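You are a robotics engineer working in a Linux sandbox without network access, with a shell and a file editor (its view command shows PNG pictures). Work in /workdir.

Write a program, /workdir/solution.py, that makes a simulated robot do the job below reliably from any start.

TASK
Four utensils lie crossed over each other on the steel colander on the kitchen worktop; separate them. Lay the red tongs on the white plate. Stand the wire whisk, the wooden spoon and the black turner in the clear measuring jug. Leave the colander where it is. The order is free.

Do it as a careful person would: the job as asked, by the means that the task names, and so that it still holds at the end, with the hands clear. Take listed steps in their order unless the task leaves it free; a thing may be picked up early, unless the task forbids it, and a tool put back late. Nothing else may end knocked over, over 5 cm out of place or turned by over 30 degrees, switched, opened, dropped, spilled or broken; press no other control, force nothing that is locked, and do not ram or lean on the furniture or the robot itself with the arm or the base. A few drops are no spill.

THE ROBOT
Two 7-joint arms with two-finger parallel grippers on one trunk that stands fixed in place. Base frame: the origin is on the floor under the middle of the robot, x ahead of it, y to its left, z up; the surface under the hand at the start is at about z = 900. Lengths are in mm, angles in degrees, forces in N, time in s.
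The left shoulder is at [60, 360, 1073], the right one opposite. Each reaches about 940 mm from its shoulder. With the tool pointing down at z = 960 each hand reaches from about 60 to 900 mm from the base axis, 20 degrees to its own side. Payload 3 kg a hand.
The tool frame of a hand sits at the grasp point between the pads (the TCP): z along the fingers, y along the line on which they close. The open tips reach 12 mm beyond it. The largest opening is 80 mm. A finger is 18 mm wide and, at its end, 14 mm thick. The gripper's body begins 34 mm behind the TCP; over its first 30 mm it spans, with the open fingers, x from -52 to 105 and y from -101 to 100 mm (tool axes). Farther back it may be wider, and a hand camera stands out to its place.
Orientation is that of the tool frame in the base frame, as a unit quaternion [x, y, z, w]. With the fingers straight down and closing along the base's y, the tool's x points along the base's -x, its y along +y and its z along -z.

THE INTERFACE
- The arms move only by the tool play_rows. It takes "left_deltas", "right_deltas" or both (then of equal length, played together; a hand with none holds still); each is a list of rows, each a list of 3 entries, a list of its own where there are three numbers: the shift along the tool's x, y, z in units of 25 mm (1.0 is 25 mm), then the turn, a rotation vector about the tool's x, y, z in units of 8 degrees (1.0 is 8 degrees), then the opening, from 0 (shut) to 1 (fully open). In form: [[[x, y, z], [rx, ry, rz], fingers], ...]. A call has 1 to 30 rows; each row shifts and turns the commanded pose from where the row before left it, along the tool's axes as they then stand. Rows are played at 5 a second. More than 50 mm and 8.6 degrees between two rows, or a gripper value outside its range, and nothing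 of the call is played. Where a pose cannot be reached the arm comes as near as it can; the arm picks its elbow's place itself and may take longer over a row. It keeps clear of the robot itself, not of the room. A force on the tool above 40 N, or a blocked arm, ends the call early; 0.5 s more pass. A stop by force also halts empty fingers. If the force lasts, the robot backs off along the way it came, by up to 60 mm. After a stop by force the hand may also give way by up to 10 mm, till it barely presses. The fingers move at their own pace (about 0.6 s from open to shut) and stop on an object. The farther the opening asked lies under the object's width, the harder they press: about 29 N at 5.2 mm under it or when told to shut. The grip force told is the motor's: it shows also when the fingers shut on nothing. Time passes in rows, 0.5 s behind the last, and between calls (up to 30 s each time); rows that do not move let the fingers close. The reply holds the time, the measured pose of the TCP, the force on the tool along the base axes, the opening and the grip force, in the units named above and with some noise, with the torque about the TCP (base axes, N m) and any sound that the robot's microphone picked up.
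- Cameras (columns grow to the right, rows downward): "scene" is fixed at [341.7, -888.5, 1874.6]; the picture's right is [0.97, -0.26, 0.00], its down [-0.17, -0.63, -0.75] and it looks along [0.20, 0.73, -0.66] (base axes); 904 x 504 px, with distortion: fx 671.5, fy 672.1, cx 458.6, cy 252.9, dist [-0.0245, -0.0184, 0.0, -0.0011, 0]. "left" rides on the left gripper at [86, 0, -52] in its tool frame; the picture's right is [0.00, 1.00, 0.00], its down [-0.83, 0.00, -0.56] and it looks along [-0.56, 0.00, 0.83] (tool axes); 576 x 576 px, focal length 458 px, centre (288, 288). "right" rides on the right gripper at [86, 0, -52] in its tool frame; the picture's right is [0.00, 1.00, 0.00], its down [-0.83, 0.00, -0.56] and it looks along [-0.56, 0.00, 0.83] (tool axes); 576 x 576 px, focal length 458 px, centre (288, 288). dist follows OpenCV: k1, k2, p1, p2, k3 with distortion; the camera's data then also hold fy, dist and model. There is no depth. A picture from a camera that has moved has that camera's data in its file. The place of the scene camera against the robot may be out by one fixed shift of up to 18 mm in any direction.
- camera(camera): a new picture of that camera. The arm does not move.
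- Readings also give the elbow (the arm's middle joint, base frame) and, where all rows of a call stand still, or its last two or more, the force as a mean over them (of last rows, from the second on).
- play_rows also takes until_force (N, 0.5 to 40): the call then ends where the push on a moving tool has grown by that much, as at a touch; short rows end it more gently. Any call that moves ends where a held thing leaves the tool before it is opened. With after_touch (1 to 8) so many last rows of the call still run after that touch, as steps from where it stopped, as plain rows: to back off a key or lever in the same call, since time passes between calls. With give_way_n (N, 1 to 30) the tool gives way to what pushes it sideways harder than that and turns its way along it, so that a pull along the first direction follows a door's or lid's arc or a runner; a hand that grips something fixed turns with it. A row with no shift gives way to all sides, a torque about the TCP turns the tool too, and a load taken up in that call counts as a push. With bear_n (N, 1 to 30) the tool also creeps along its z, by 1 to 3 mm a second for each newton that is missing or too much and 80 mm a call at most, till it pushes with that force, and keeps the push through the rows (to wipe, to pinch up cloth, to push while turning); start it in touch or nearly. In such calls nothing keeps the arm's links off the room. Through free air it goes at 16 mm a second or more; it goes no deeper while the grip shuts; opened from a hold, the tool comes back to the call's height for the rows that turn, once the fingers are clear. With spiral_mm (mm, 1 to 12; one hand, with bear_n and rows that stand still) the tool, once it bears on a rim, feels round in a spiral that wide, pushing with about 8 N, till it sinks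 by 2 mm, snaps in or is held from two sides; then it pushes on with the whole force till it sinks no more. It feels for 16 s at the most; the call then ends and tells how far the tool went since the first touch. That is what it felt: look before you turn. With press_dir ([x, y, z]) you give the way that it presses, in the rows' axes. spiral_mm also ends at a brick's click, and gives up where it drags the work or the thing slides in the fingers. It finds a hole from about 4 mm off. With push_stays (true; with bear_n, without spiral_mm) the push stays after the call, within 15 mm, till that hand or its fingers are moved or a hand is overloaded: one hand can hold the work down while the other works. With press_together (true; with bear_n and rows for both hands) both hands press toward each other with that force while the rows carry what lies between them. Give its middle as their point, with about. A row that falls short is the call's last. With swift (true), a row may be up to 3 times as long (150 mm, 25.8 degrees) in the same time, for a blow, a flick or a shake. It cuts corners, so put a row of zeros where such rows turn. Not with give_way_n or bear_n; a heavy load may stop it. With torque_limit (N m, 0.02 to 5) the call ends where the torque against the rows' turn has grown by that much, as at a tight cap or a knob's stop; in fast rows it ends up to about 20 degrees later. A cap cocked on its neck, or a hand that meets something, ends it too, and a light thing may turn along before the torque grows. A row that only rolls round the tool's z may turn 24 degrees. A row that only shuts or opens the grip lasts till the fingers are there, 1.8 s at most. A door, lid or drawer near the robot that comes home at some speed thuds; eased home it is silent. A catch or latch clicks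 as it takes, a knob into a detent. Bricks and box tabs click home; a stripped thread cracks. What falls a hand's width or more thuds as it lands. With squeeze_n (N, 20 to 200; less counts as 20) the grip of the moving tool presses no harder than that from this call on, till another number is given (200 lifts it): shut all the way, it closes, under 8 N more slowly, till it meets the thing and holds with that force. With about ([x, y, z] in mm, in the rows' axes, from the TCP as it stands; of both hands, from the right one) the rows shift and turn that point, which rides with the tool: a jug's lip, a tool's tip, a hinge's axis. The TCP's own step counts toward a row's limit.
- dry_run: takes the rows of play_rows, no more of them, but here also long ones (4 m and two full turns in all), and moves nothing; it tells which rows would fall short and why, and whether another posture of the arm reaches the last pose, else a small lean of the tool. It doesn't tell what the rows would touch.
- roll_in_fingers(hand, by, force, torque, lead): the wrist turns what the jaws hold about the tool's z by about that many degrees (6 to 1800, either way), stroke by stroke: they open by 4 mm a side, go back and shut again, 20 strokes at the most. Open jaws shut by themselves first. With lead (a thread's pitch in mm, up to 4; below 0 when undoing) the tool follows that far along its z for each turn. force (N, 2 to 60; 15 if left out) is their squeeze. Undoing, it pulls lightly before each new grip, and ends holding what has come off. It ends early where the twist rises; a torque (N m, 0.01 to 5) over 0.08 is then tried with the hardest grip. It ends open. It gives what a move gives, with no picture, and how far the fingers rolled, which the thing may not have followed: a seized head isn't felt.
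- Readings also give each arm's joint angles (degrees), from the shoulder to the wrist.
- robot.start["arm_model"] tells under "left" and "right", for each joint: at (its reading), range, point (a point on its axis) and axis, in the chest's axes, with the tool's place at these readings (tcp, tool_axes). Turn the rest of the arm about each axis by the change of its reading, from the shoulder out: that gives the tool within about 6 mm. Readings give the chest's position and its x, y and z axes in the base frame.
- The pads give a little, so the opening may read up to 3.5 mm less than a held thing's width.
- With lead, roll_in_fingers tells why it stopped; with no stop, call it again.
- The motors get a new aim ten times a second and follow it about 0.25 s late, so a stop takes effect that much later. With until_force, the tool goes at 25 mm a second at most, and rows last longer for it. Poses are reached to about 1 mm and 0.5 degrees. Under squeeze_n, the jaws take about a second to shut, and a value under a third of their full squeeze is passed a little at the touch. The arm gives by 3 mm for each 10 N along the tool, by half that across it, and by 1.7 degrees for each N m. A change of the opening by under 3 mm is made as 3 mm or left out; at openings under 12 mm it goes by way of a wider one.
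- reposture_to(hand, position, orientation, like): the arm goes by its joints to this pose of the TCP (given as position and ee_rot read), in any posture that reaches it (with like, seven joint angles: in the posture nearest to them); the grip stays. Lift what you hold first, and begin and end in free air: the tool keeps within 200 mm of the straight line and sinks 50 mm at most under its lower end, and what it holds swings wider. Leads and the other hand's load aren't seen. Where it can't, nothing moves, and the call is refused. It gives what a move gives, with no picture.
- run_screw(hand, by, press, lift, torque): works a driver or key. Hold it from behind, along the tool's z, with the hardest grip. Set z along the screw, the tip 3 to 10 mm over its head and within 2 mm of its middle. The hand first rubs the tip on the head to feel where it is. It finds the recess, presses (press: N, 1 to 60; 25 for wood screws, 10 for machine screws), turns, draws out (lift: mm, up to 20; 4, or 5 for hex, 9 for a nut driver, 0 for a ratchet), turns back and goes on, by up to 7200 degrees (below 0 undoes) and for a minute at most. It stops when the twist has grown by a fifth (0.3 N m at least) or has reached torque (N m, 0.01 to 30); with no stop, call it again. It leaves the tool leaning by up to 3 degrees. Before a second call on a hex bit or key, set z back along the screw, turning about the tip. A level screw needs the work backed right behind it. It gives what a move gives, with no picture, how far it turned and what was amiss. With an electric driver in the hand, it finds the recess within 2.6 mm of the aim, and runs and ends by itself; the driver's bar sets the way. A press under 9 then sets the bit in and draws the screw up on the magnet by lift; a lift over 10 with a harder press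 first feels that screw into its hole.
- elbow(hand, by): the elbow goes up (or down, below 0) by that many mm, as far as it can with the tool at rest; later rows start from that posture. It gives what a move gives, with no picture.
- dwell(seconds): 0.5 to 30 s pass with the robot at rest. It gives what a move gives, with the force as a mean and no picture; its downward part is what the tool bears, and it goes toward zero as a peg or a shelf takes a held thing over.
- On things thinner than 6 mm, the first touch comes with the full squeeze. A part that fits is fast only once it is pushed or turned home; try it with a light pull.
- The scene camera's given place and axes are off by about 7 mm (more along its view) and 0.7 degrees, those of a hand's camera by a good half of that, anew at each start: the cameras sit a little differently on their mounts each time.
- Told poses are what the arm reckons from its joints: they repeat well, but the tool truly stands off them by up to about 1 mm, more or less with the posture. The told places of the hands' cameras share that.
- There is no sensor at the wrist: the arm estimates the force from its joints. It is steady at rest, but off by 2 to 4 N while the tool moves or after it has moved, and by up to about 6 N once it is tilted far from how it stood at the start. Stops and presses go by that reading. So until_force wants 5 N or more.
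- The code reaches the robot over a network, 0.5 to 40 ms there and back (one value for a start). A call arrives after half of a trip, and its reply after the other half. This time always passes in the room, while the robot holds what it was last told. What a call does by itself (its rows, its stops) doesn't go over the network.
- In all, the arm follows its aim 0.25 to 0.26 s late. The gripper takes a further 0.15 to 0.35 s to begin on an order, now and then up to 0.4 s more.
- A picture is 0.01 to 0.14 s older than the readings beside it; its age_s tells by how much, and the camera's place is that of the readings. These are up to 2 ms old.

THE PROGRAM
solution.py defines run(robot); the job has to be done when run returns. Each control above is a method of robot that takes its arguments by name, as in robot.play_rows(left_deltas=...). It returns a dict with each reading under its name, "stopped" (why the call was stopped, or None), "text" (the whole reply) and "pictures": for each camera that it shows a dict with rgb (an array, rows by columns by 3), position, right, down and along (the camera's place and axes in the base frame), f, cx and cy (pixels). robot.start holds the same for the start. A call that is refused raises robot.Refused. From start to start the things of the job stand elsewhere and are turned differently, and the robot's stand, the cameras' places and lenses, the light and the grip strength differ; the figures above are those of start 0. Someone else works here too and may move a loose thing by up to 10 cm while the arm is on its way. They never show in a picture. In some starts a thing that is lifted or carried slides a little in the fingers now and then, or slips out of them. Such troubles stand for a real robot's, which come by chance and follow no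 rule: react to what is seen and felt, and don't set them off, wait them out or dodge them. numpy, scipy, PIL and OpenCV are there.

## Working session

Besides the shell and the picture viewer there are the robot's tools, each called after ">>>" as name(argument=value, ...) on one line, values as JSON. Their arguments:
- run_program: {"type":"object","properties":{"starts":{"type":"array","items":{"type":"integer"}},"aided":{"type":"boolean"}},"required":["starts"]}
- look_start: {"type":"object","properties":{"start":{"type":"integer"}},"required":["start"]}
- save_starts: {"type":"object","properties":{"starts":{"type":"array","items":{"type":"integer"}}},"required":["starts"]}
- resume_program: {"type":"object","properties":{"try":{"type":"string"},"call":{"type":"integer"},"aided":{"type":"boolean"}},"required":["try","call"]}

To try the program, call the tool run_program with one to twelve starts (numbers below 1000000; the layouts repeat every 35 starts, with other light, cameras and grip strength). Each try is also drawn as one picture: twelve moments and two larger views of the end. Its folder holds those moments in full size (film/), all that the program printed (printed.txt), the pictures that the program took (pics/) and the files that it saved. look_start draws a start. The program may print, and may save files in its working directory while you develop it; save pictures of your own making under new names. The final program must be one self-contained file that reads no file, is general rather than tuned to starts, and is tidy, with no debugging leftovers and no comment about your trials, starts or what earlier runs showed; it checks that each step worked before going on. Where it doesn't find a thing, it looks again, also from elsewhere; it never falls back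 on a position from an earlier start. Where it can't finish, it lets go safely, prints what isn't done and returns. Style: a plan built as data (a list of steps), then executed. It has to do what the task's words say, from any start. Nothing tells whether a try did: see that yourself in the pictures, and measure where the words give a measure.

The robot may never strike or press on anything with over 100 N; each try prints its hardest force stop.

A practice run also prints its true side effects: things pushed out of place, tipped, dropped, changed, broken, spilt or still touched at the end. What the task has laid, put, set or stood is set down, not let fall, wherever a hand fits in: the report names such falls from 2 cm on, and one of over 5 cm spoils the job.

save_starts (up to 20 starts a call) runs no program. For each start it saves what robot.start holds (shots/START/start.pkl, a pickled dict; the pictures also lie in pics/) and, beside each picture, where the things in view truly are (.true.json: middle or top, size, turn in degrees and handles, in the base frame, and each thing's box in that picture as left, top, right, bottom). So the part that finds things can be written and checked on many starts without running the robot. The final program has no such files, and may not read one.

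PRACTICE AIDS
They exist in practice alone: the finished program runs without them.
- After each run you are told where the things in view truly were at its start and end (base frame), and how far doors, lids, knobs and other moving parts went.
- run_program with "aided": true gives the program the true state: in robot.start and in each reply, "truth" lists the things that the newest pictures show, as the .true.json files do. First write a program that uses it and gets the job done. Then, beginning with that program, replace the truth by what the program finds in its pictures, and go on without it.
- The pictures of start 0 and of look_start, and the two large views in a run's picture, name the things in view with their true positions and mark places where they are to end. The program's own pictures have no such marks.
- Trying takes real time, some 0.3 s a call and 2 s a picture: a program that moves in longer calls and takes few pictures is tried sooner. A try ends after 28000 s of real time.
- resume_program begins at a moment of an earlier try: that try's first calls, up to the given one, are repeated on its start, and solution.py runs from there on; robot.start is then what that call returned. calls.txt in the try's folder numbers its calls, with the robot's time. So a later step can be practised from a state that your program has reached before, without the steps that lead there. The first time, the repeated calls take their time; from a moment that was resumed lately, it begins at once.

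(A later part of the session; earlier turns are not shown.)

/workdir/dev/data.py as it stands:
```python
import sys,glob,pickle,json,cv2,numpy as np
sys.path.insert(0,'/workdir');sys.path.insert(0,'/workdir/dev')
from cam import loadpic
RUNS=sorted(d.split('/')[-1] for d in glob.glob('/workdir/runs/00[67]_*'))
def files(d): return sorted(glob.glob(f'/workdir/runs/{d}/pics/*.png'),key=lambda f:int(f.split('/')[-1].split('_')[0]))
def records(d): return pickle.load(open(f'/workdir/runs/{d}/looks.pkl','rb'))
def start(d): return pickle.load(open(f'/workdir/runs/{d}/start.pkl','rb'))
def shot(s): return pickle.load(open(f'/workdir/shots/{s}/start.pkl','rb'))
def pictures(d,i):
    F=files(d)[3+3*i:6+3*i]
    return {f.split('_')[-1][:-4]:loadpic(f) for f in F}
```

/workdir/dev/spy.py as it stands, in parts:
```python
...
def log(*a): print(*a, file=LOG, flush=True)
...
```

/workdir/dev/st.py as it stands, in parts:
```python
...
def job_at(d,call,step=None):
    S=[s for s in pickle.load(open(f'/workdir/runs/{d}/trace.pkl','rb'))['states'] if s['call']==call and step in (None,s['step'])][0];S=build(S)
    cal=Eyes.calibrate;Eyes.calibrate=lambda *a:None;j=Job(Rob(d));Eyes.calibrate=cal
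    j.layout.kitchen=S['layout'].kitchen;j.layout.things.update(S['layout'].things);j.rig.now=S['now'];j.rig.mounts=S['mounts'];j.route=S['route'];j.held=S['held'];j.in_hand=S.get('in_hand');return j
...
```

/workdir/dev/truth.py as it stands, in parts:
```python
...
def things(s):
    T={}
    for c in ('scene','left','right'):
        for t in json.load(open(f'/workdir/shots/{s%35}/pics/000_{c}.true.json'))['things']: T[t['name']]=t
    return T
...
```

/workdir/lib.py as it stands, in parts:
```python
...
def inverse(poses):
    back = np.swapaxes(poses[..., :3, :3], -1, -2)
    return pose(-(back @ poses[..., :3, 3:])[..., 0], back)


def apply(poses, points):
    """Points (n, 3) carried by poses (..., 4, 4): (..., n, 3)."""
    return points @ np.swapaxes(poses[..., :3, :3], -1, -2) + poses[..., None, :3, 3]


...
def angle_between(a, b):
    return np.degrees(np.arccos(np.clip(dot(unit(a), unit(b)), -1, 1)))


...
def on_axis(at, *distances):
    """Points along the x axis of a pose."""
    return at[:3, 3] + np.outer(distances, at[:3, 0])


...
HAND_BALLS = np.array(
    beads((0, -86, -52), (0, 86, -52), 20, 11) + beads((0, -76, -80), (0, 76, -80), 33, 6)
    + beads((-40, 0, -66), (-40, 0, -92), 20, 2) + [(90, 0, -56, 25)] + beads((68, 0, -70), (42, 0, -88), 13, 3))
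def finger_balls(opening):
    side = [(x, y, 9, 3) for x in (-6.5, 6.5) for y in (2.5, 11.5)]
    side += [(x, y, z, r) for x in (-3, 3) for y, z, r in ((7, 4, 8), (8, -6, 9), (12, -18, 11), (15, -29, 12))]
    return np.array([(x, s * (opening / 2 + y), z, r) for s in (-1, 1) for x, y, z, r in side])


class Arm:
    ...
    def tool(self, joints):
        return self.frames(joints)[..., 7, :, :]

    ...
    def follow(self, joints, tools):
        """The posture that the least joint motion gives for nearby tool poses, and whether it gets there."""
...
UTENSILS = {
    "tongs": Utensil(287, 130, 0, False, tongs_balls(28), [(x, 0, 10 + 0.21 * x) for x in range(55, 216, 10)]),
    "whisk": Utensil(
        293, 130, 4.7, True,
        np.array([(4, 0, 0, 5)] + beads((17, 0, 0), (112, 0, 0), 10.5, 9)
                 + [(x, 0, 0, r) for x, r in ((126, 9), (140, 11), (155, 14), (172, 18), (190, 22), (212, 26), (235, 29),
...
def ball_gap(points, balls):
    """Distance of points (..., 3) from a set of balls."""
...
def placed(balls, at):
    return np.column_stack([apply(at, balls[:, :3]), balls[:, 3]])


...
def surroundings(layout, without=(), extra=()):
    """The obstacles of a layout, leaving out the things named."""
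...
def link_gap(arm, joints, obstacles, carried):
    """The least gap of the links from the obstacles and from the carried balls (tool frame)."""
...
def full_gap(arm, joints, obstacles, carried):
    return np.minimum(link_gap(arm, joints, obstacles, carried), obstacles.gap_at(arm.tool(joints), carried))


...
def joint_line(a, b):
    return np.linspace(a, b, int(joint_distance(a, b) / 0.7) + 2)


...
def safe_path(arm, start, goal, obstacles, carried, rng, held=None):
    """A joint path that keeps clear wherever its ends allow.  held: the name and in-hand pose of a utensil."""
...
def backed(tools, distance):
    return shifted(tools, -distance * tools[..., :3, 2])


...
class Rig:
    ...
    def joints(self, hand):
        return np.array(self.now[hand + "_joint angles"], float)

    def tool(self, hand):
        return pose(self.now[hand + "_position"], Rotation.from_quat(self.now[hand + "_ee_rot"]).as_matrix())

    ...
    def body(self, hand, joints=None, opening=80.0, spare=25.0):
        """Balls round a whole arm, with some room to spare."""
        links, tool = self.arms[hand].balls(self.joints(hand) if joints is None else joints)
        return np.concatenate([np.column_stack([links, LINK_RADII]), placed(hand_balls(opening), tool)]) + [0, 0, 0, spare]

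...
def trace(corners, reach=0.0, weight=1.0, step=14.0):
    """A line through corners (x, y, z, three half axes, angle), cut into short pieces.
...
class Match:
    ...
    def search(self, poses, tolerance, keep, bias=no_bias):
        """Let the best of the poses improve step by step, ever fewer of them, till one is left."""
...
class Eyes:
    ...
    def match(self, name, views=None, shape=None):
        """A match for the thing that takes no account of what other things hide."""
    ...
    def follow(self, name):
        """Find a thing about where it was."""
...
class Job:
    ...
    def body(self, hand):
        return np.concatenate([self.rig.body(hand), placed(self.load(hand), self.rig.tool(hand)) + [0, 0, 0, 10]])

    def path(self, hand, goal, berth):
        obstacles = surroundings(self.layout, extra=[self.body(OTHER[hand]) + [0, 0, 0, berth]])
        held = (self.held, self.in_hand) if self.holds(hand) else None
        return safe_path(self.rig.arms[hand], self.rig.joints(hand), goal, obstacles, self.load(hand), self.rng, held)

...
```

```bash
cd /workdir && cat dev/spy.py dev/st.py dev/inhand.py; echo ------; cat /tmp/ih1.py; echo ------; cat dev/lg.py; echo -----; cat dev/ev.py; cat build.py; ls dev runs | head -120
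```

```text
import sys, time, pickle, json, copy
exec(open('/workdir/dev/truth.py').read())
np.set_printoptions(precision=0, suppress=True, linewidth=170)
SHORT = {**NAMES, 'colander': 'colander', 'measuring jug': 'jug', 'dinner plate': 'plate'}
LOG = open('log.txt', 'w')
def log(*a): print(*a, file=LOG, flush=True)
def tl(r):
    t = r.get('truth') or []
    return {x['name']: x for x in (t if isinstance(t, list) else t['things']) if x['name'] in SHORT}
def desc(v):
    g = inverse(v.grasp.in_hand); z = g[:3, 2]
    return f"{v.hand[0]}{g[0,3]:.0f}p{np.degrees(np.arcsin(z[0])):.0f}r{np.degrees(np.arctan2(z[1],-z[2])):.0f}:{v.cost:.1f}"

class Spy:
    """Wraps the robot: logs calls and what the truth says has moved."""
    def __init__(self, robot):
        self._r, self.start, self.Refused = robot, robot.start, robot.Refused
        self.T, self.shown, self.n, self.job, self.now, self.inhand = tl(robot.start), {}, 0, None, robot.start, None
        self.shown = dict(self.T)
    def __getattr__(self, name):
        def call(**kw):
            self.n += 1
            try: r = getattr(self._r, name)(**kw)
            except self.Refused as e:
                log(f'  #{self.n} REFUSED', e, kw.get('hand'), np.array(kw.get('like', [])), *[np.array(self.now[h + '_joint angles']) for h in HANDS]); raise
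            if 'left_position' in r: self.now = r
            if r.get('stopped'): log(f'  #{self.n} STOPPED', r['stopped'])
            if 'microphone' in r['text'] or 'sound' in r['text']: log(f'  #{self.n} SOUND', [l for l in r['text'].split('\n') if 'sound' in l or 'microphone' in l])
            self.fresh = tl(r); self.T.update(self.fresh)
            held = self.job and self.job.held
            for k, t in self.fresh.items():
                if SHORT[k] == held:
                    h = self.job.route.place.hand
                    tool = pose(self.now[h + '_position'], Rotation.from_quat(self.now[h + '_ee_rot']).as_matrix())
                    p = apply(inverse(tool), np.array([t['handles'][0], t['centre']]))
                    if self.inhand is None or np.abs(p - self.inhand).max() > 3:
                        log(f'  #{self.n} t{self.now["time"]:.0f} inhand {held}', p.ravel(), 'w', self.now[h + '_grip_width']); self.inhand = p
                    self.shown[k] = t
                elif k not in self.shown or np.abs(np.subtract(t['centre'], self.shown[k]['centre'])).max() > 2.5:
                    log(f'  #{self.n} t{self.now["time"]:.0f} {name} moved {SHORT[k]}', self.shown.get(k, {}).get('centre'), '->', t['centre'], 'z', t['foot_top_z'], 'yaw', t['yaw'],
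                        'tcp', *[np.array(self.now[h + '_position']) for h in HANDS]); self.shown[k] = t
            if not held: self.inhand = None
            return r
        return call


EVENTS, FOUND, NPIC = [], {}, [0]
def shape_name(shape): return next((n for n, s in SHAPES.items() if s is shape), 'tongs' if shape is SHUT_TONGS else 'pads')
_find, _view, _add = Match.find, View.__init__, Eyes.add_views
def find(self, *a, **k):
    f = _find(self, *a, **k); FOUND.setdefault(shape_name(self.shape), []).append(f); return f
Match.find = find
def add_views(self, cameras=CAMERAS):
    _add(self, cameras)
    for v in self.views[-len(cameras):]: v.index = NPIC[0]; NPIC[0] += 1
Eyes.add_views = add_views
def err(n, at, tr):
    if n in VESSELS:
        dy = (np.degrees(np.arctan2(*(inverse(tr) @ at)[[1, 0], 0])) + 90) % (360 if n == 'jug' else 180) - 90
        return np.linalg.norm((at - tr)[:3, 3]), 0 if n == 'plate' else dy
    L = UTENSILS[n].length; o = {'tongs': 6, 'whisk': 4}.get(n, 0)
    return tuple(np.linalg.norm(on_axis(at, 0, L) - on_axis(tr, o, L + o), axis=1))
def spy_eyes(method):
    inner = getattr(Eyes, method)
    def outer(self, *a, **k):
        spy = self.rig.robot; FOUND.clear(); before = dict(self.layout.things); t0 = time.process_time()
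        out = inner(self, *a, **k)
        est = dict(self.layout.things); truth = fill(Layout(), spy.T, pose, turn).things
        if method == 'find_in_hand' and out is not None: est[a[1]] = self.rig.tool(a[0]) @ out
        EVENTS.append(dict(method=method, args=a, kw=k, call=spy.n, before=before, est=est, truth=truth, kitchen=self.layout.kitchen, mounts=dict(self.rig.mounts), seen=set(self.seen), missed=set(self.missed),
                           found={n: [(f.at, f.score, f.shown, f.quality) for f in F] for n, F in FOUND.items()}, held=spy.job and spy.job.held,
                           views=[(v.name, v.index, v.camera, v.robot) for v in self.views], now={k: v for k, v in self.rig.now.items() if k not in ('pictures', 'truth', 'arm_model')}))
        row = []
        for n in (a[1],) if method == 'find_in_hand' else LOOKING_ORDER:
            if n in FOUND or method == 'adjust':
                e = '' if n not in truth or n not in est else ' e%.0f,%.0f' % err(n, est[n], truth[n])
                m = moved_by(n, before[n], est[n]) if n in before and n in est else 0
                row.append(n[:2] + ('!' if n in self.missed else '' if n in self.seen or method == 'find_in_hand' else '?') + (' NONE' if n not in est else e) + (f' m{m:.0f}' if m > 4 else '') + ' q' + '>'.join(f'{f.quality*100:.0f}/{f.shown:.1f}' for f in FOUND.get(n, [])))
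        if method == 'find_in_hand' and out is not None: row.append('shift %s' % (on_axis(out, 0, UTENSILS[a[1]].length) - on_axis(a[2], 0, UTENSILS[a[1]].length)).ravel())
        log(f'    E{len(EVENTS)-1} {method[:3]} v{len(self.views)} t{time.process_time()-t0:.0f}', '|'.join(row))
        return out
    setattr(Eyes, method, outer)
for m in ('update', 'adjust', 'follow_all', 'find_in_hand'): spy_eyes(m)
def moved_by(name, old, new):
    stations = (0, UTENSILS[name].length) if name in UTENSILS else (0,)
    return np.linalg.norm(on_axis(new, *stations) - on_axis(old, *stations), axis=1).max()
def spy_job(name):
    inner = getattr(Job, name)
    def outer(self, *a, **k):
        spy = self.rig.robot; spy.job = self; t0 = time.process_time()
        log(f'#{spy.n} t{spy.now["time"]:.0f} {name}', *a)
        STATES.append(dict(step=name, args=a, call=spy.n, layout=copy.deepcopy(self.layout), route=copy.deepcopy(self.route and replace(self.route, places=replace(self.route.places, poses=None, cost=None))),
                           now={k: v for k, v in self.rig.now.items() if k not in ('pictures', 'truth', 'arm_model')}, mounts=dict(self.rig.mounts), held=self.held, in_hand=self.in_hand))
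        try: return inner(self, *a, **k)
        except Trouble as e: log('  TROUBLE' if type(e) is Trouble else '  CHANGE', e); raise
        finally:
            if name in ('choose_route', 'choose_place') and self.route: log('  route', desc(self.route.pick), self.route.places.where, f'{self.route.place.cost:.1f} cpu {time.process_time()-t0:.0f}')
            if name == 'take': log('  width', self.rig.width(self.route.pick.hand), 'of', self.route.pick.grasp.width)
    setattr(Job, name, outer)
STATES = []
for m in ('survey', 'choose_route', 'approach', 'take', 'put', 'inspect', 'choose_place'): spy_job(m)
plain_run = run
def run(robot):
    pickle.dump({k: v for k, v in robot.start.items()}, open('start.pkl', 'wb'))
    t0 = time.time()
    try: plain_run(Spy(robot))
    finally:
        log('real', round(time.time() - t0), 'cpu', round(time.process_time()))
        def plain(x):
            if hasattr(x, '__dataclass_fields__'): return {'_type': type(x).__name__, **{k: plain(v) for k, v in vars(x).items()}}
            return {k: plain(v) for k, v in x.items()} if type(x) is dict else [plain(v) for v in x] if type(x) is list else x
        for e in EVENTS: e['args'] = [list(a) if isinstance(a, dict) else a for a in e['args']]
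        pickle.dump(plain(dict(events=EVENTS, states=STATES)), open('trace.pkl', 'wb'))
import sys;sys.path.insert(0,'/workdir/dev')
from data import *
import lib
from lib import *
np.set_printoptions(precision=1,suppress=True,linewidth=170)
def build(x):
    if type(x) is dict and '_type' in x: return getattr(lib,x['_type'])(**{k:build(v) for k,v in x.items() if k!='_type'})
    return {k:build(v) for k,v in x.items()} if type(x) is dict else [build(v) for v in x] if type(x) is list else x
class Rob:
    class Refused(Exception): pass
    def __init__(s,d): s.start=start(d)
def job_at(d,call,step=None):
    S=[s for s in pickle.load(open(f'/workdir/runs/{d}/trace.pkl','rb'))['states'] if s['call']==call and step in (None,s['step'])][0];S=build(S)
    cal=Eyes.calibrate;Eyes.calibrate=lambda *a:None;j=Job(Rob(d));Eyes.calibrate=cal
    j.layout.kitchen=S['layout'].kitchen;j.layout.things.update(S['layout'].things);j.rig.now=S['now'];j.rig.mounts=S['mounts'];j.route=S['route'];j.held=S['held'];j.in_hand=S.get('in_hand');return j
def desc(v):
    g = inverse(v.grasp.in_hand); z = g[:3, 2]
    return f"{v.hand[0]}{g[0,3]:.0f}p{np.degrees(np.arcsin(z[0])):.0f}r{np.degrees(np.arctan2(z[1],-z[2])):.0f}:{v.cost:.1f}"
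# inhand.py variant names... : re-run find_in_hand on recorded looks, chained from the planned grasp
import sys,time;sys.path.insert(0,'/workdir/dev')
from st import *
from cam import loadpic
cv2.setNumThreads(1)
MARK={'whisk':65,'spoon':90,'turner':58,'tongs':129}
def chains(names,pattern='01[0-9]_*'):
    for f in sorted(glob.glob(f'/workdir/runs/{pattern}/trace.pkl')+glob.glob('/workdir/runs/008_*/trace.pkl')):
        d=f.split('/')[-2];T=pickle.load(open(f,'rb'));S=[s for s in T['states'] if s['step']=='take'];C={}
        for i,e in enumerate(T['events']):
            if e['method']=='find_in_hand' and e['args'][1] in names:
                s=[s for s in S if s['call']<=e['call']][-1];C.setdefault(s['call'],(build(s['route']).pick,[]))[1].append((i,e))
        for pick,E in C.values(): yield d,pick,E
def eyes_at(d,e):
    cal=Eyes.calibrate;Eyes.calibrate=lambda *a:None;rig=Rig(Rob(d));rig.now=e['now'];eyes=Eyes(rig,Layout(e['kitchen'],dict(e['before'])));Eyes.calibrate=cal
    F=files(d);eyes.views=[View(c,loadpic(F[3+i]),cam,rob) for c,i,cam,rob in e['views']];return eyes
def test(variants,names):
    errs={k:[] for k in variants}
    for d,pick,E in chains(names):
        n=E[0][1]['args'][1];cur={k:pick.grasp.in_hand for k in variants};rows={k:[] for k in variants}
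        for i,e in E:
            eyes=eyes_at(d,e);tool=eyes.rig.tool(pick.hand);t=on_axis(inverse(tool)@e['truth'][n],MARK[n])[0]
            for k,f in variants.items():
                cur[k]=f(eyes,pick.hand,n,pick.grasp,cur[k]);p=on_axis(cur[k],MARK[n]-{'whisk':4}.get(n,0))[0]
                er=np.linalg.norm((p-t)*[1,n!='tongs',1]);rows[k].append(round(er));errs[k].append(er)
        if max(max(r) for r in rows.values())>7: print(d[:3],d[9:],E[0][0],n[:2],desc(pick)[:-4],' | '.join(' '.join(map(str,r)) for r in rows.values()),flush=True)
    for k,v in errs.items(): print(k,len(v),np.percentile(v,[50,75,90,97,100]))
------
import sys;sys.path.insert(0,'/workdir/dev')
from inhand import *
def pinched(tool,name,grasp):
    back=inverse(tool);L=UTENSILS[name].length
    def bias(poses):
        local=back@poses;axis,origin=local[:,:3,0],local[:,:3,3]
        near=origin-dot(origin,axis)[:,None]*axis
        n0=on_axis(grasp.in_hand,grasp.along)[0]
        return -0.02*((axis[:,1]/0.06)**2+(near[:,1]/2.5)**2+(np.hypot(near[:,0]-n0[0],near[:,2]-n0[2])/8)**2)
    return bias
def make(own,sweep=True):
    def f(eyes,hand,name,grasp,in_hand):
        views=[v for v in eyes.views if v.name!=hand or own]
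        match,tool=eyes.match(name,views,shape=SHUT_TONGS if name=='tongs' else None),eyes.rig.tool(hand)
        stay=nearness(tool@in_hand,[(inverse(in_hand)[0,3],4),(0,15),(UTENSILS[name].length,15)],0.04);pin=pinched(tool,name,grasp)
        bias=lambda p:stay(p)+pin(p)
        steps=eyes.rng.normal(size=(12000,6))*(12,1,6,3,35,3)*eyes.rng.random((12000,1))**0.6
        P=tool@nudges(steps)@in_hand;P=P[np.argsort(-match.evidence(P,5)-bias(P))[:100]]
        found=match.find(P,5,100,bias)
        return realigned(in_hand,inverse(tool)@found.at) if found.quality>0.5*GOOD_QUALITY[name] else in_hand
    return f
if __name__=='__main__': test({'pin':make(True),'pin-own':make(False)},sys.argv[1:])
------
# lg.py run from to [names]: log between call numbers, perception rows cut to the names (two letters each)
import sys,re
d,a,b=sys.argv[1],int(sys.argv[2]),int(sys.argv[3]);names=sys.argv[4].split(',') if len(sys.argv)>4 else []
n=0
for l in open(f'/workdir/runs/{d}/log.txt'):
    l=l.rstrip();m=re.match(r'\s*#(\d+)',l)
    if m: n=int(m[1])
    if not a<=n<=b: continue
    if l.startswith('    E'):
        m=re.match(r'    (E\d+ \w+) v\d+ t\d+ (.*)',l);keep=[p for p in m[2].split('|') if p[:2] in names or (p[:2]=='sh' and m[2][:2] in names)]
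        if keep: print('   ',m[1],'|'.join(keep))
    else:
        l=re.sub(r' tcp .*','',l);l=re.sub(r'\.0\b','',l);l=re.sub(r'; the commanded.*','',l);l=re.sub(r'\[[^\]]*\] -> ','',l);l=re.sub(r' +',' ',l)
        print(l[:150])
-----
# ev.py run:event:name ... -> the event's last views with estimate (green) and truth (magenta)
import sys;sys.path.insert(0,'/workdir/dev')
from cal import *
from cam import loadpic
def trace_of(d): return pickle.load(open(f'/workdir/runs/{d}/trace.pkl','rb'))
def views_of(d,e):
    F=files(d);return [View(c,loadpic(F[3+i]),cam,rob) for c,i,cam,rob in e['views']]
if __name__=='__main__':
    ims=[];S=int(sys.argv[1])
    for a in sys.argv[2:]:
        d,i,n=a.split(':');e=trace_of(d)['events'][int(i)];sh=SHUT_TONGS if e['held']==n=='tongs' else SHAPES[n];tr=e['truth'].get(n,e['est'].get(n))
        for v in views_of(d,e)[-3:]:
            k=S/170 if v.name=='scene' else S/576
            im=draw(v,sh,tr,None,k,(255,0,255),False)
            if n in e['est']: draw(v,sh,e['est'][n],im,k,(0,255,0),False)
            if v.name=='scene':
                z=v.project(apply(inverse(v.camera)@tr,sh.middle[None]))[0][0]*k;im=np.pad(im,((S//2,S),(S//2,S),(0,0)));im=im[int(z.imag):int(z.imag)+S,int(z.real):int(z.real)+S].copy()
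            cv2.putText(im,f'{d[9:]}:{i} {v.name}',(3,14),0,.5,(0,0,255));ims.append(im[:S,:S])
    cv2.imwrite('/workdir/v/ov.png',mont(ims,3 if len(ims)<=6 and S>320 else 6))
import glob,sys
def source(upto='p9'):
    return ''.join(open(f).read() for f in sorted(glob.glob('/workdir/src/p*.py')) if f.split('/')[-1][:2]<=upto)
if __name__=='__main__':
    s=source()
    for extra in sys.argv[1:]: s+='\n\n'+open(extra).read()
    open('/workdir/solution.py','w').write(s.rstrip()+'\n'); open('/workdir/lib.py','w').write(source())
dev:
aided.py
cal.py
cam.py
cases.py
colours.py
data.py
ev.py
falsepos.py
inhand.py
kin.py
lg.py
look0.py
m1.py
m2.py
ov.py
ov0.py
padfit.py
refmount.py
refmounts.pkl
replay.py
shapefit.py
spy.py
st.py
sub.py
summ.py
tilt.py
truth.py
x2.py
x3.py

runs:
003_start0
004_start14
005_start14
005_start17
006_start1
006_start14
006_start2
006_start34
007_start35
007_start36
007_start37
007_start38
007_start39
007_start44
007_start50
007_start53
007_start57
007_start62
008_start0
008_start3
008_start5
009_start1
009_start10
009_start11
009_start12
009_start13
009_start14
009_start2
009_start4
009_start6
009_start7
009_start8
009_start9
010_start1
010_start10
010_start2
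010_start4
010_start6
010_start7
010_start8
010_start9
011_start4
011_start6
012_start1
012_start11
012_start12
012_start14
012_start15
012_start16
012_start17
012_start7
```

View /workdir/start0/pics/000_scene.png

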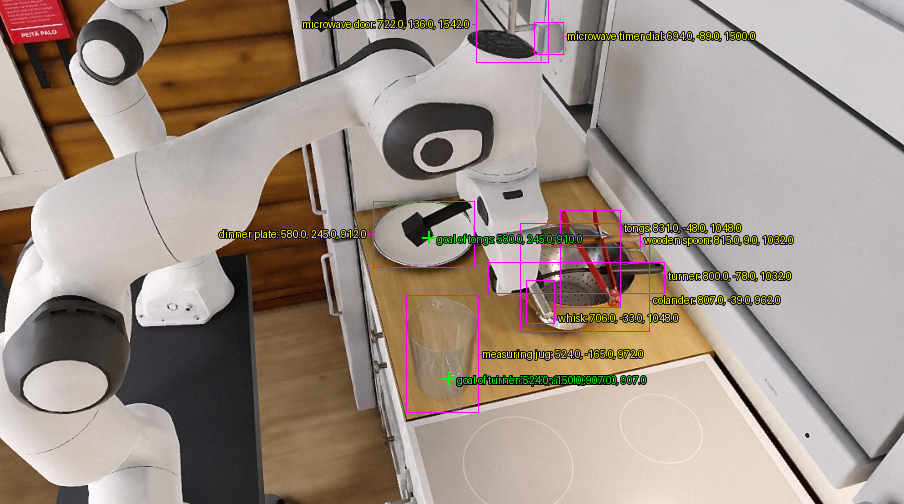

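```bash
cd /workdir && cp -r src /tmp/src_v4 && cat runs/012_start12/printed.txt | head -40; python3 dev/lg.py 012_start12 0 330 xx | grep -v inhand | head -150; ls runs/012_start12
```

```text
Trouble in put: no way for the right arm.
Trouble in put: no way for the right arm.
Planning anew: the tongs was laid down for a new grasp.
Trouble in take: the fingers shut on nothing at the whisk.
Planning anew: no hand can take the spoon now.
Planning anew: the whisk was laid down for a new grasp.
Planning anew: the whisk does not lie as it seemed to.
Trouble in take: the left arm was stopped: stopped in row 1 (left hand): the arm was blocked (forearm on something outside); the commanded pose is now the measured one.
Trouble in put: no way for the right arm.
Trouble in put: no way for the right arm.
Planning anew: the tongs was laid down for a new grasp.
Trouble in put: no way for the right arm.
Planning anew: the spoon was laid down for a new grasp.
Trouble in take: the right arm was stopped: stopped in row 3 (right hand): the force on the tool changed by as much as was asked; the commanded pose now lies on the row's line, as far along as the tool got.
Trouble in put: no way for the right arm.
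Trouble in put: no way for the right arm.
Not done: tongs to the plate
#0 t0 survey
#15 t22 choose_route tongs
 route r73p30r-20:1.9 plate 2.2 cpu 2
#15 t22 approach tongs
#27 t64 take tongs
 #30 t72 play_rows moved tongs [874, -22, 1054] z [1016, 1093] yaw 88
 #30 t72 play_rows moved spoon [839, 30, 1032] z [1021, 1043] yaw -178
 #30 t72 play_rows moved turner [840, -58, 1032] z [1019, 1045] yaw -178
 width 14.1 of 25.75
#39 t79 put tongs
#39 t79 choose_place tongs
 route r73p30r-20:1.9 plate 1.8 cpu 1
 TROUBLE no way for the right arm
#42 t90 choose_place tongs
 route r73p30r-20:1.9 plate 1.8 cpu 1
#43 t121 put tongs
 TROUBLE no way for the right arm
#43 t121 choose_place tongs
 route r73p30r-20:1.9 spare spot 2 cpu 2
#46 t155 put tongs
 #61 t176 play_rows moved tongs [671, -318, 915] z [900, 930] yaw 157
#65 t178 inspect tongs
 CHANGE the tongs was laid down for a new grasp
#71 t186 survey
#82 t198 choose_route whisk
 route l231p-20r-30:2.4 jug 2.2 cpu 13
#82 t198 approach whisk
#99 t251 take whisk
 #102 t260 play_rows moved whisk [724, -36, 1042] z [983, 1101] yaw 48
 #102 t260 play_rows moved spoon [904, -20, 1003] z [911, 1096] yaw 180
 #102 t260 play_rows moved turner [838, -64, 1033] z [1020, 1045] yaw -172
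 TROUBLE the fingers shut on nothing at the whisk
 width 0 of 56
#104 t265 survey
#114 t273 choose_route spoon
 CHANGE no hand can take the spoon now
 route l231p-20r-30:2.4 jug 2.2 cpu 8
#114 t273 choose_route whisk
 route r28p10r40:3.9 spare spot 2.4 cpu 9
#114 t273 approach whisk
#124 t315 take whisk
 width 19.8 of 20
#132 t326 put whisk
 #148 t354 play_rows moved whisk [633, -573, 927] z [900, 953] yaw 160
#152 t356 inspect whisk
 CHANGE the whisk was laid down for a new grasp
#159 t368 choose_route turner
 route l201p-30r0:0.6 jug 4.8 cpu 8
#159 t368 approach turner
#168 t388 take turner
 width 8.4 of 9.5
#176 t400 put turner
 #190 t430 play_rows moved turner [599, -96, 1037] z [902, 1173] yaw -62
#194 t432 inspect turner
#199 t439 choose_route whisk
 route r202p0r0:0.8 jug 7.6 cpu 5
#199 t439 approach whisk
 #207 t464 reposture_to moved whisk [557, -530, 927] z [900, 953] yaw 160
 CHANGE the whisk does not lie as it seemed to
#213 t468 choose_route whisk
 route r202p0r0:0.8 jug 8.4 cpu 6
#213 t468 approach whisk
#223 t491 take whisk
 width 48.3 of 48
#235 t509 put whisk
#235 t509 choose_place whisk
 route r202p0r0:0.8 jug 8.2 cpu 4
#249 t534 choose_place whisk
 #250 REFUSED it found no way there; nothing moved left [ 24. -67. -7. 133. -2. 71. -79.] [ 21. -50. -1. 132. 8. 66. -64.] [ 57. 1. -13. 93. -28. 90. 
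 #251 REFUSED it found no way there; nothing moved left [ 24. -67. -7. 133. -2. 71. -79.] [ 21. -50. -1. 132. 8. 66. -64.] [ 57. 1. -13. 93. -28. 90. 
 route r202p0r0:0.8 jug 6.9 cpu 3
#260 t549 choose_place whisk
 route r202p0r0:0.8 jug 6.6 cpu 3
 #275 t578 play_rows moved whisk [575, -78, 1038] z [900, 1176] yaw -51
 #275 t578 play_rows moved turner [603, -94, 1037] z [902, 1172] yaw -60
#279 t580 inspect whisk
#284 t587 choose_route spoon
 route l182p-10r10:3.5 jug 3.5 cpu 2
#284 t587 approach spoon
#295 t607 take spoon
 #296 t614 play_rows moved whisk [587, -79, 1039] z [900, 1179] yaw -46
 #296 t614 play_rows moved jug [580, -64, 974] z [898, 1050] yaw -104
 #296 t614 play_rows moved turner [614, -96, 1038] z [902, 1173] yaw -55
 #297 STOPPED stopped in row 1 (left hand): the arm was blocked (forearm on something outside)
 #297 t615 play_rows moved whisk [590, -78, 1040] z [901, 1180] yaw -44
 #297 t615 play_rows moved turner [617, -95, 1038] z [903, 1174] yaw -54
 TROUBLE the left arm was stopped: stopped in row 1 (left hand): the arm was blocked (forearm on something outside)
 width 35.7 of 12
 #299 t617 play_rows moved whisk [584, -80, 1037] z [898, 1176] yaw -48
 #299 t617 play_rows moved turner [611, -96, 1036] z [900, 1172] yaw -57
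#299 t617 survey
#317 t641 choose_route tongs
 route r115p0r0:0 plate 1.3 cpu 3
#317 t641 approach tongs
calls.txt
film
film.png
log.txt
pics
printed.txt
solution.py
start.pkl
trace.pkl
```

```bash
cd /workdir && export OMP_NUM_THREADS=1 OPENBLAS_NUM_THREADS=1 && cat > /tmp/a1.py <<'E'
import sys,time;sys.path.insert(0,'/workdir/dev')
from st import *
for call in (43,):
    j=job_at('012_start12',call,'put')
    print({k:v[:3,3] for k,v in j.layout.things.items()}); print(j.layout.kitchen)
    print('now',j.rig.joints('left'),j.rig.joints('right'))
    print('entry',j.route.place.entry, 'exit',j.route.place.exit)
    arm=j.rig.arms['right'];print(arm.low,arm.high)
    print(arm.tool(j.route.place.entry), j.rig.tool('left'))
    load=j.load('right')
    for extra in ([],[j.body('left')]):
        ob=surroundings(j.layout,extra=extra)
        line=joint_line(j.rig.joints('right'),j.route.place.entry)
        print(len(line),full_gap(arm,line,ob,load)[::len(line)//30+1])
        t=time.time();p=safe_path(arm,j.rig.joints('right'),j.route.place.entry,ob,load,j.rng,('tongs',j.in_hand));print(p and np.array(p),time.time()-t)
E
python3 /tmp/a1.py
```

```text
{'colander': array([834.9, -19.5,   0. ]), 'plate': array([579.5, 242.7,   0. ]), 'jug': array([576.4, -48. ,   0. ]), 'spoon': array([ 986. ,   34.2, 1031.1]), 'turner': array([1002.3,  -51.6, 1032.6]), 'whisk': array([ 767.1, -166.2, 1028.1])}
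[[   1.    -0.     0.  1027.7]
 [   0.     1.     0.   382.4]
 [   0.     0.     1.     0. ]
 [   0.     0.     0.     1. ]]
now [ -58.2  -11.6   85.9   95.   -13.4   78.  -181.8] [ 4.7 46.7 16.7 54.3 12.4 54.5 90.5]
entry [  29.5   32.7   35.5   87.5  -53.3   58.4 -106.6] exit [ 30.8  33.7  34.1  93.4 -57.1  54.  -99.9]
[-164.  -99. -164.    6. -164.  -33. -209.] [164.  99. 164. 174. 164. 179. 119.]
[[   0.8    0.2    0.5  510.1]
 [   0.2   -1.     0.   230.9]
 [   0.5    0.1   -0.9 1045.7]
 [   0.     0.     0.     1. ]] [[   0.8   -0.5    0.3  578.6]
 [  -0.5   -0.8    0.3   94.7]
 [   0.1   -0.4   -0.9 1260.9]
 [   0.     0.     0.     1. ]]
126 [ 15.6  16.6   9.9 -16.2 -14.3 -11.2 -13.3 -14.5 -15.1 -17.6 -26.7 -27.1 -32.9 -28.5 -14.3   3.3  19.6   4.5  -9.1  -8.   -6.5   4.3  13.9  41.9  47.4  39.7]
[[   4.7   46.7   16.7   54.3   12.4   54.5   90.5]
 [  -7.9   34.6   31.    76.1   22.4   62.6   81.5]
 [   3.7   43.7   44.4   64.9   23.9   67.2   29.3]
 [  28.8   33.7   35.1   85.3  -50.7   55.8 -100.7]
 [  29.5   32.7   35.5   87.5  -53.3   58.4 -106.6]] 22.594263315200806
126 [ 15.6  16.6   9.9 -16.2 -14.3 -11.2 -18.6 -24.5 -34.3 -50.9 -64.3 -70.2 -79.4 -72.6 -73.7 -71.7 -76.  -74.1 -58.3 -39.8 -20.5  -1.4  10.6  24.   39.2  39.7]
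None 50.12685012817383
```

View /workdir/runs/012_start12/film.png

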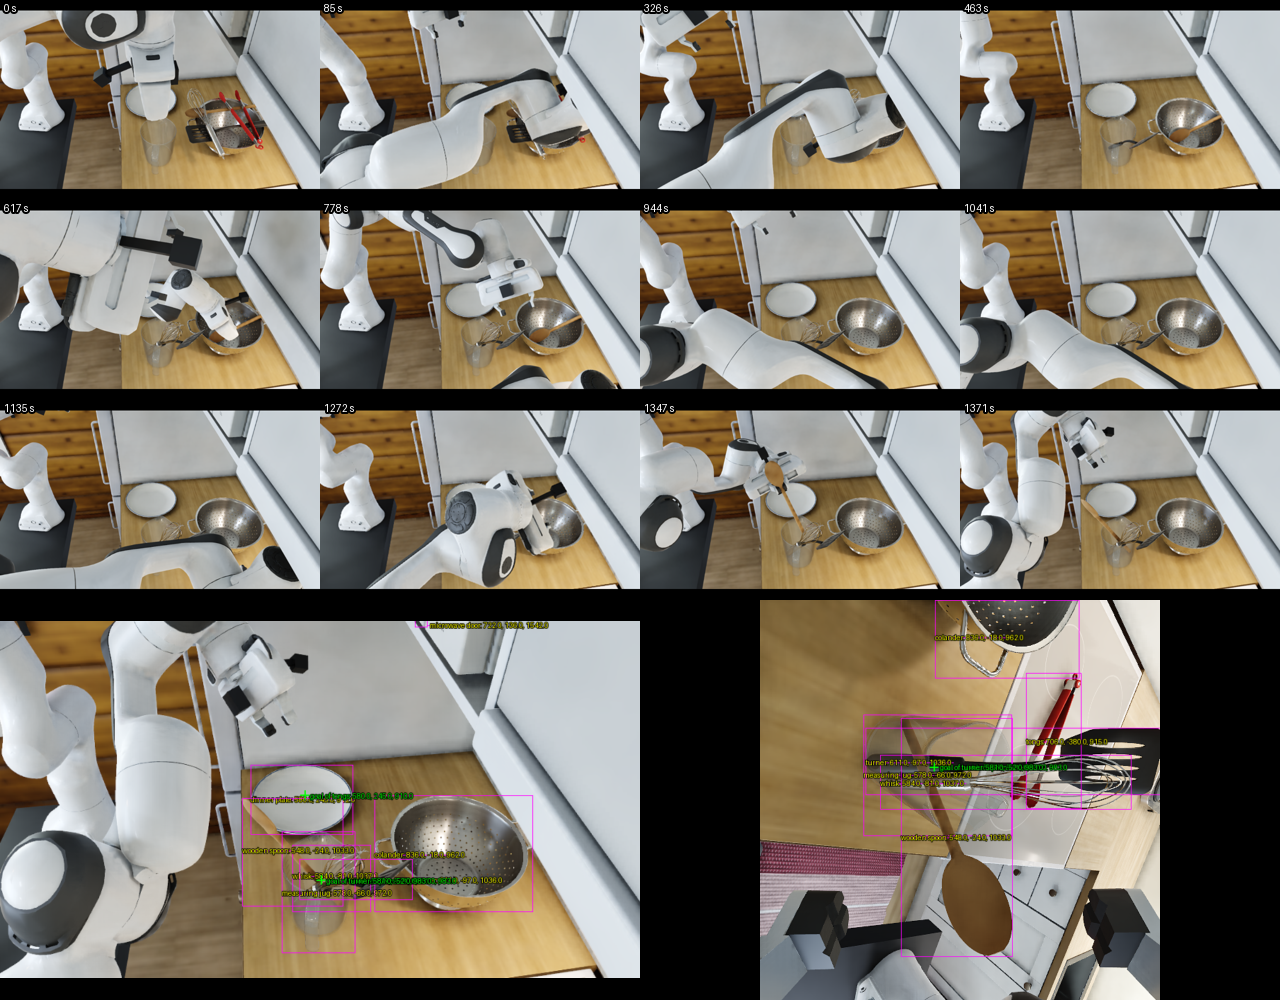

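```bash
cd /workdir && export OMP_NUM_THREADS=1 OPENBLAS_NUM_THREADS=1 && python3 dev/lg.py 012_start12 70 114 wh,sp,tu; sed -n 95,106p runs/012_start12/calls.txt | cut -c1-200; python3 dev/lg.py 012_start12 280 300 wh,sp,tu,ju
```

```text
#71 t186 survey
    E15 upd sp e2,3 q78/2.3>58/2.3|tu e2,3 m5 q55/3.2>21/3.4|wh e4,18 q57/3.4>11/3.4
    E16 adj sp e1,3 q|tu e1,1 q|wh e3,27 m12 q
#82 t198 choose_route whisk
 route l231p-20r-30:2.4 jug 2.2 cpu 13
#82 t198 approach whisk
    E17 fol sp e1,2 q75/1.6|tu e2,1 q59/2.1|wh e3,27 q54/2.2
#99 t251 take whisk
 #102 t260 play_rows moved whisk [724, -36, 1042] z [983, 1101] yaw 48
 #102 t260 play_rows moved spoon [904, -20, 1003] z [911, 1096] yaw 180
 #102 t260 play_rows moved turner [838, -64, 1033] z [1020, 1045] yaw -172
 TROUBLE the fingers shut on nothing at the whisk
 width 0 of 56
#104 t265 survey
    E19 upd sp e3,5 m147 q-25/3.4>68/2.5>44/2.7>44/2.7|tu e2,3 m21 q54/4.0>10/4.3|wh e6,19 m149 q8/4.5>66/4.5>33/4.2>31/4.2
    E20 adj sp e4,3 q|tu e3,3 q|wh e5,19 q
#114 t273 choose_route spoon
 CHANGE no hand can take the spoon now
 route l231p-20r-30:2.4 jug 2.2 cpu 8
#114 t273 choose_route whisk
 route r28p10r40:3.9 spare spot 2.4 cpu 9
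#114 t273 approach whisk
    E21 fol sp e4,3 q58/0.4|tu e4,6 q51/0.9|wh e6,21 q62/1.8
95 250.1 s reposture_to
96 251.3 s reposture_to
97 251.3 s camera
98 251.4 s camera
99 251.4 s camera
100 256.6 s play_rows
101 258.7 s play_rows
102 260.4 s play_rows
103 262.1 s play_rows
104 264.6 s play_rows
105 264.6 s camera
106 264.7 s camera
#284 t587 choose_route spoon
 route l182p-10r10:3.5 jug 3.5 cpu 2
#284 t587 approach spoon
    E55 fol ju e1,2 q40/1.1|sp e3,4 q63/1.2|tu e3,3 q57/0.8|wh e8,21 m5 q29/0.9>26/1.0
#295 t607 take spoon
 #296 t614 play_rows moved whisk [587, -79, 1039] z [900, 1179] yaw -46
 #296 t614 play_rows moved jug [580, -64, 974] z [898, 1050] yaw -104
 #296 t614 play_rows moved turner [614, -96, 1038] z [902, 1173] yaw -55
 #297 STOPPED stopped in row 1 (left hand): the arm was blocked (forearm on something outside)
 #297 t615 play_rows moved whisk [590, -78, 1040] z [901, 1180] yaw -44
 #297 t615 play_rows moved turner [617, -95, 1038] z [903, 1174] yaw -54
 TROUBLE the left arm was stopped: stopped in row 1 (left hand): the arm was blocked (forearm on something outside)
 width 35.7 of 12
 #299 t617 play_rows moved whisk [584, -80, 1037] z [898, 1176] yaw -48
 #299 t617 play_rows moved turner [611, -96, 1036] z [900, 1172] yaw -57
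#299 t617 survey
    E56 upd ju e6,2 q43/1.1
    E57 upd ju e2,2 m5 q41/3.4|sp e3,4 q76/3.0>67/2.6|tu e4,3 m12 q46/2.5>1/2.8|wh e8,18 m14 q38/3.2>38/3.2>26/3.4
    E58 adj ju e3,1 q|sp e5,7 m7 q|tu e3,2 q|wh e9,18 q
```

```bash
cd /workdir && export OMP_NUM_THREADS=1 OPENBLAS_NUM_THREADS=1 && python3 dev/ev.py 576 012_start12:17:whisk && cat > /tmp/a2.py <<'E'
import sys,time;sys.path.insert(0,'/workdir/dev')
from st import *
T=pickle.load(open('/workdir/runs/012_start12/trace.pkl','rb'))
j=job_at('012_start12',99,'take');p=j.route.pick;e=T['events'][17]
print(p.tool);
for n in ('whisk','spoon','turner'):
    for src in ('est','truth'):
        a=inverse(p.tool)@e[src][n];print(n,src,on_axis(a,0,65,231,UTENSILS[n].length).round().tolist())
for n in ('spoon','turner'):
    b=placed(UTENSILS[n].balls,e['est'][n]);
    for o in (80,70,60,50,40,30,10): print(n,o,(ball_gap(apply(p.tool,finger_balls(o)[:,:3]),b)-finger_balls(o)[:,3]).min())
print('---- spoon take')
j=job_at('012_start12',295,'take');p=j.route.pick;arm=j.rig.arms['left']
print(p.entry,j.rig.joints('left'),p.exit)
ob=surroundings(j.layout,('spoon',))
q=j.rig.joints('left')
for d in (50,38,25,12,0):
    q,_=arm.follow(q,backed(p.tool,d));print(d,q,link_gap(arm,q,ob,HAND_BALLS))
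for s in T['states']:
    if s['call'] in (295,299): print(s['call'],s['now']['left_joint angles'],s['now']['left_position'])
E
python3 /tmp/a2.py; grep -n "" runs/012_start12/calls.txt | sed -n 294,299p
```

```text
[[  -0.     0.9    0.5  727. ]
 [   1.     0.1   -0.1   54.6]
 [  -0.1    0.5   -0.9 1074.6]
 [   0.     0.     0.     1. ]]
whisk est [[-216.0, 0.0, 81.0], [-155.0, 0.0, 59.0], [1.0, 0.0, 2.0], [59.0, 0.0, -19.0]]
whisk truth [[-220.0, 4.0, 82.0], [-158.0, -2.0, 63.0], [0.0, -16.0, 15.0], [59.0, -21.0, -2.0]]
spoon est [[-18.0, 205.0, 169.0], [-19.0, 149.0, 137.0], [-24.0, 4.0, 55.0], [-26.0, -55.0, 22.0]]
spoon truth [[-17.0, 205.0, 168.0], [-19.0, 148.0, 136.0], [-23.0, 3.0, 55.0], [-25.0, -56.0, 22.0]]
turner est [[-104.0, 212.0, 182.0], [-106.0, 156.0, 150.0], [-111.0, 12.0, 68.0], [-114.0, -72.0, 20.0]]
turner truth [[-104.0, 214.0, 181.0], [-106.0, 157.0, 149.0], [-111.0, 12.0, 68.0], [-114.0, -71.0, 21.0]]
spoon 80 10.133198067749024
spoon 70 10.046777971556722
spoon 60 10.2725964557075
spoon 50 11.434609670082562
spoon 40 11.058815405682058
spoon 30 11.638281837094379
spoon 10 15.726255618833829
turner 80 68.88143983646692
turner 70 69.22792666670772
turner 60 69.89041988823736
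turner 50 70.86105552591316
turner 40 71.73532954107915
turner 30 72.3918181727765
turner 10 74.59125148122637
---- spoon take
[  19.2   49.3   12.8   65.   -48.9   34.2 -121.7] [  20.4   49.    10.9   65.2  -47.2   33.4 -122.2] [  19.1   55.3   14.2   54.5  -46.4   37.7 -127.3]
50 [  20.4   49.1   11.    65.1  -47.1   33.6 -122.4] 40.19601162931052
38 [  20.4   51.6   11.    62.1  -46.7   33.9 -123.3] 34.85491329113897
25 [  20.5   54.6   11.1   58.3  -46.3   34.4 -124.5] 30.548796164502377
12 [  20.7   57.9   11.2   54.1  -45.7   35.1 -125.9] 28.008109517406695
0 [  20.9   61.3   11.5   49.4  -45.    36.  -127.5] 23.968052163794653
295 [20.4, 49.0, 10.9, 65.2, -47.2, 33.4, -122.2] [839.9, -20.8, 1023.4]
299 [20.3, 49.3, 11.0, 64.9, -46.9, 33.8, -123.0] [840.2, -20.2, 1021.7]
294:294 613.9 s play_rows
295:295 614.8 s play_rows
296:296 615.8 s play_rows
297:297 616.8 s play_rows
298:298 616.8 s camera
299:299 616.9 s camera
```

View /workdir/v/ov.png

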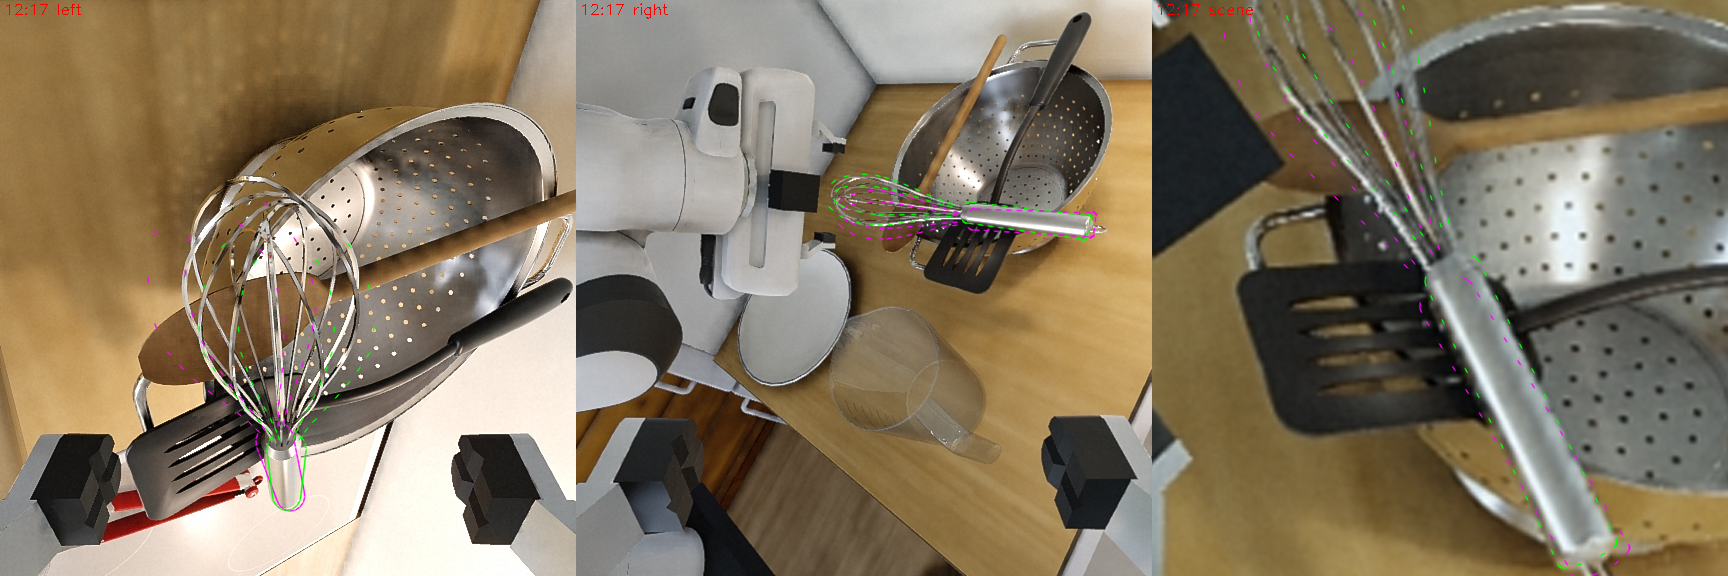

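```bash
cd /workdir && export OMP_NUM_THREADS=1 OPENBLAS_NUM_THREADS=1 && cat > /tmp/a3.py <<'E'
import sys,time,re;sys.path.insert(0,'/workdir/dev')
from st import *
rows=[]
for f in sorted(glob.glob('/workdir/runs/0*/trace.pkl')):
    d=f.split('/')[-2];T=pickle.load(open(f,'rb'));L=open(f'/workdir/runs/{d}/log.txt').read().split('\n')
    if 'states' not in T: continue
    S=T['states']
    for k,s in enumerate(S):
        if s['step']=='take' and s['args'][0]=='whisk':
            r=s['route'];ih=r['pick']['grasp']['in_hand'];g=inverse(ih);z=g[:3,2]
            near=ih[:3,3]-(ih[:3,3]@ih[:3,0])*ih[:3,0]
            i=[n for n,l in enumerate(L) if re.match(rf'#{s["call"]} t\d+ take',l)][0]
            seg=[]
            for l in L[i+1:]:
                if re.match(r'#\d+ t\d+ (inspect|survey|choose_route)',l): break
                seg.append(l)
            w=[re.search(r'width ([\d.]+)',l)[1] for l in seg if l.startswith('  width')]
            P=[np.array(re.search(r'\[(.*)\]',l)[1].split(),float)[:3] for l in seg if 'inhand whisk' in l]
            W=[l.split()[-1] for l in seg if 'inhand whisk' in l]
            p0=on_axis(ih,61)[0];piv=[round(angle_between(p,p0)) for p in P];dist=[round(np.linalg.norm(p)-np.linalg.norm(p0)) for p in P]
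            tr=[l.strip()[8:50] for l in seg if 'TROUBLE' in l]
            rows.append((g[0,3],f"{d[:3]} {d[9:]:>2} x{g[0,3]:.0f} p{np.degrees(np.arcsin(z[0])):4.0f} r{np.degrees(np.arctan2(z[1],-z[2])):4.0f} depth{near[2]:4.1f} w{w} {W[-1:]} piv{piv[:1]+piv[1:][-3:]} d{dist[-1:]} {tr}"))
for _,r in sorted(rows): print(r)
E
python3 /tmp/a3.py
```

```text
012 12 x28 p  10 r  40 depth 0.0 w['19.8'] ['19.8'] piv[5] d[-1] []
008  0 x190 p   0 r -20 depth 0.0 w['41.0'] ['41.0'] piv[3] d[-1] []
010  1 x190 p   0 r  30 depth 2.5 w['67.8'] [] piv[] d[] ['the right arm was stopped: stopped in row ']
010  1 x190 p   0 r  40 depth 0.0 w['68.0'] [] piv[] d[] []
012  1 x190 p   0 r  40 depth 0.0 w['67.6'] [] piv[] d[] ['the right arm was stopped: stopped in row ']
012 12 x202 p   0 r   0 depth 0.0 w['48.3'] ['48.3'] piv[13, 40, 43] d[6] []
011  4 x202 p -10 r -20 depth 2.4 w['47.0'] ['47.0'] piv[12, 15, 13] d[0] []
009 13 x215 p   0 r  30 depth 2.5 w['51.7'] ['51.6'] piv[19, 29, 30, 27] d[6] []
010  8 x215 p   0 r  30 depth 2.5 w['53.6'] ['52.4'] piv[2, 6, 7, 5] d[8] []
010  9 x215 p   0 r  30 depth 0.0 w['51.8'] ['50.6'] piv[2, 3, 8, 6] d[-3] []
010 10 x215 p   0 r  30 depth 2.5 w['76.0'] [] piv[] d[] []
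012  7 x215 p   0 r  30 depth 2.5 w['53.4'] ['52.8'] piv[20, 42, 38, 36] d[8] []
010  2 x216 p -20 r  20 depth 2.2 w['52.1'] ['50.9'] piv[1, 2, 6] d[0] []
010  7 x230 p  10 r  30 depth 2.4 w['53.6'] ['51.9'] piv[19, 17, 8, 9] d[7] ['the left arm cannot make way', 'the left arm cannot make way', 'the left arm cannot make way', 'the left arm cannot make way', 'the left arm cannot make way', 'the left arm cannot make way', 'the left arm cannot make way']
010  6 x230 p   0 r -20 depth 2.5 w['52.8'] ['52.8'] piv[1] d[1] []
012  1 x230 p   0 r  30 depth 2.5 w['54.3'] ['53.8'] piv[18, 30, 27, 1] d[2] []
012 14 x230 p -10 r  30 depth-0.0 w['54.0'] ['51.8'] piv[19, 40, 41, 44] d[9] ['the whisk could not be lined up']
012 15 x230 p -10 r  30 depth-0.0 w['52.6'] ['52.6'] piv[3] d[3] []
012 16 x230 p -10 r  30 depth-0.0 w['52.5'] ['52.5'] piv[2] d[5] []
008  5 x230 p -10 r  30 depth 2.4 w['54.2'] ['54.2'] piv[2, 3, 0] d[2] []
012 12 x231 p -20 r -30 depth 2.2 w['0.0'] [] piv[] d[] ['the fingers shut on nothing at the whisk']
010  4 x240 p   0 r -20 depth 2.5 w['51.4'] ['51.4'] piv[2] d[2] []
011  4 x240 p   0 r -20 depth 2.5 w['79.5'] ['50.7'] piv[13, 35, 26, 12] d[7] []
011  6 x240 p   0 r -20 depth 2.5 w['51.9'] ['51.9'] piv[4, 7, 8] d[2] []
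010  1 x250 p  10 r  30 depth 2.4 w['80.0'] [] piv[] d[] []
010 10 x250 p  10 r  30 depth 2.4 w['47.9'] ['46.9'] piv[2, 7, 8, 9] d[6] []
012 11 x250 p -30 r  50 depth 0.0 w['49.3'] ['49.2'] piv[2, 3, 1] d[2] []
008  3 x250 p   0 r  40 depth 2.5 w['49.6'] ['46.1'] piv[2, 5, 5, 6] d[11] []
010  1 x250 p   0 r  30 depth 2.5 w['48.5'] ['47.3'] piv[16, 26, 28, 29] d[7] []
012 17 x250 p -30 r  30 depth-0.0 w['50.4'] ['48.0'] piv[9, 23, 15, 5] d[4] []
```

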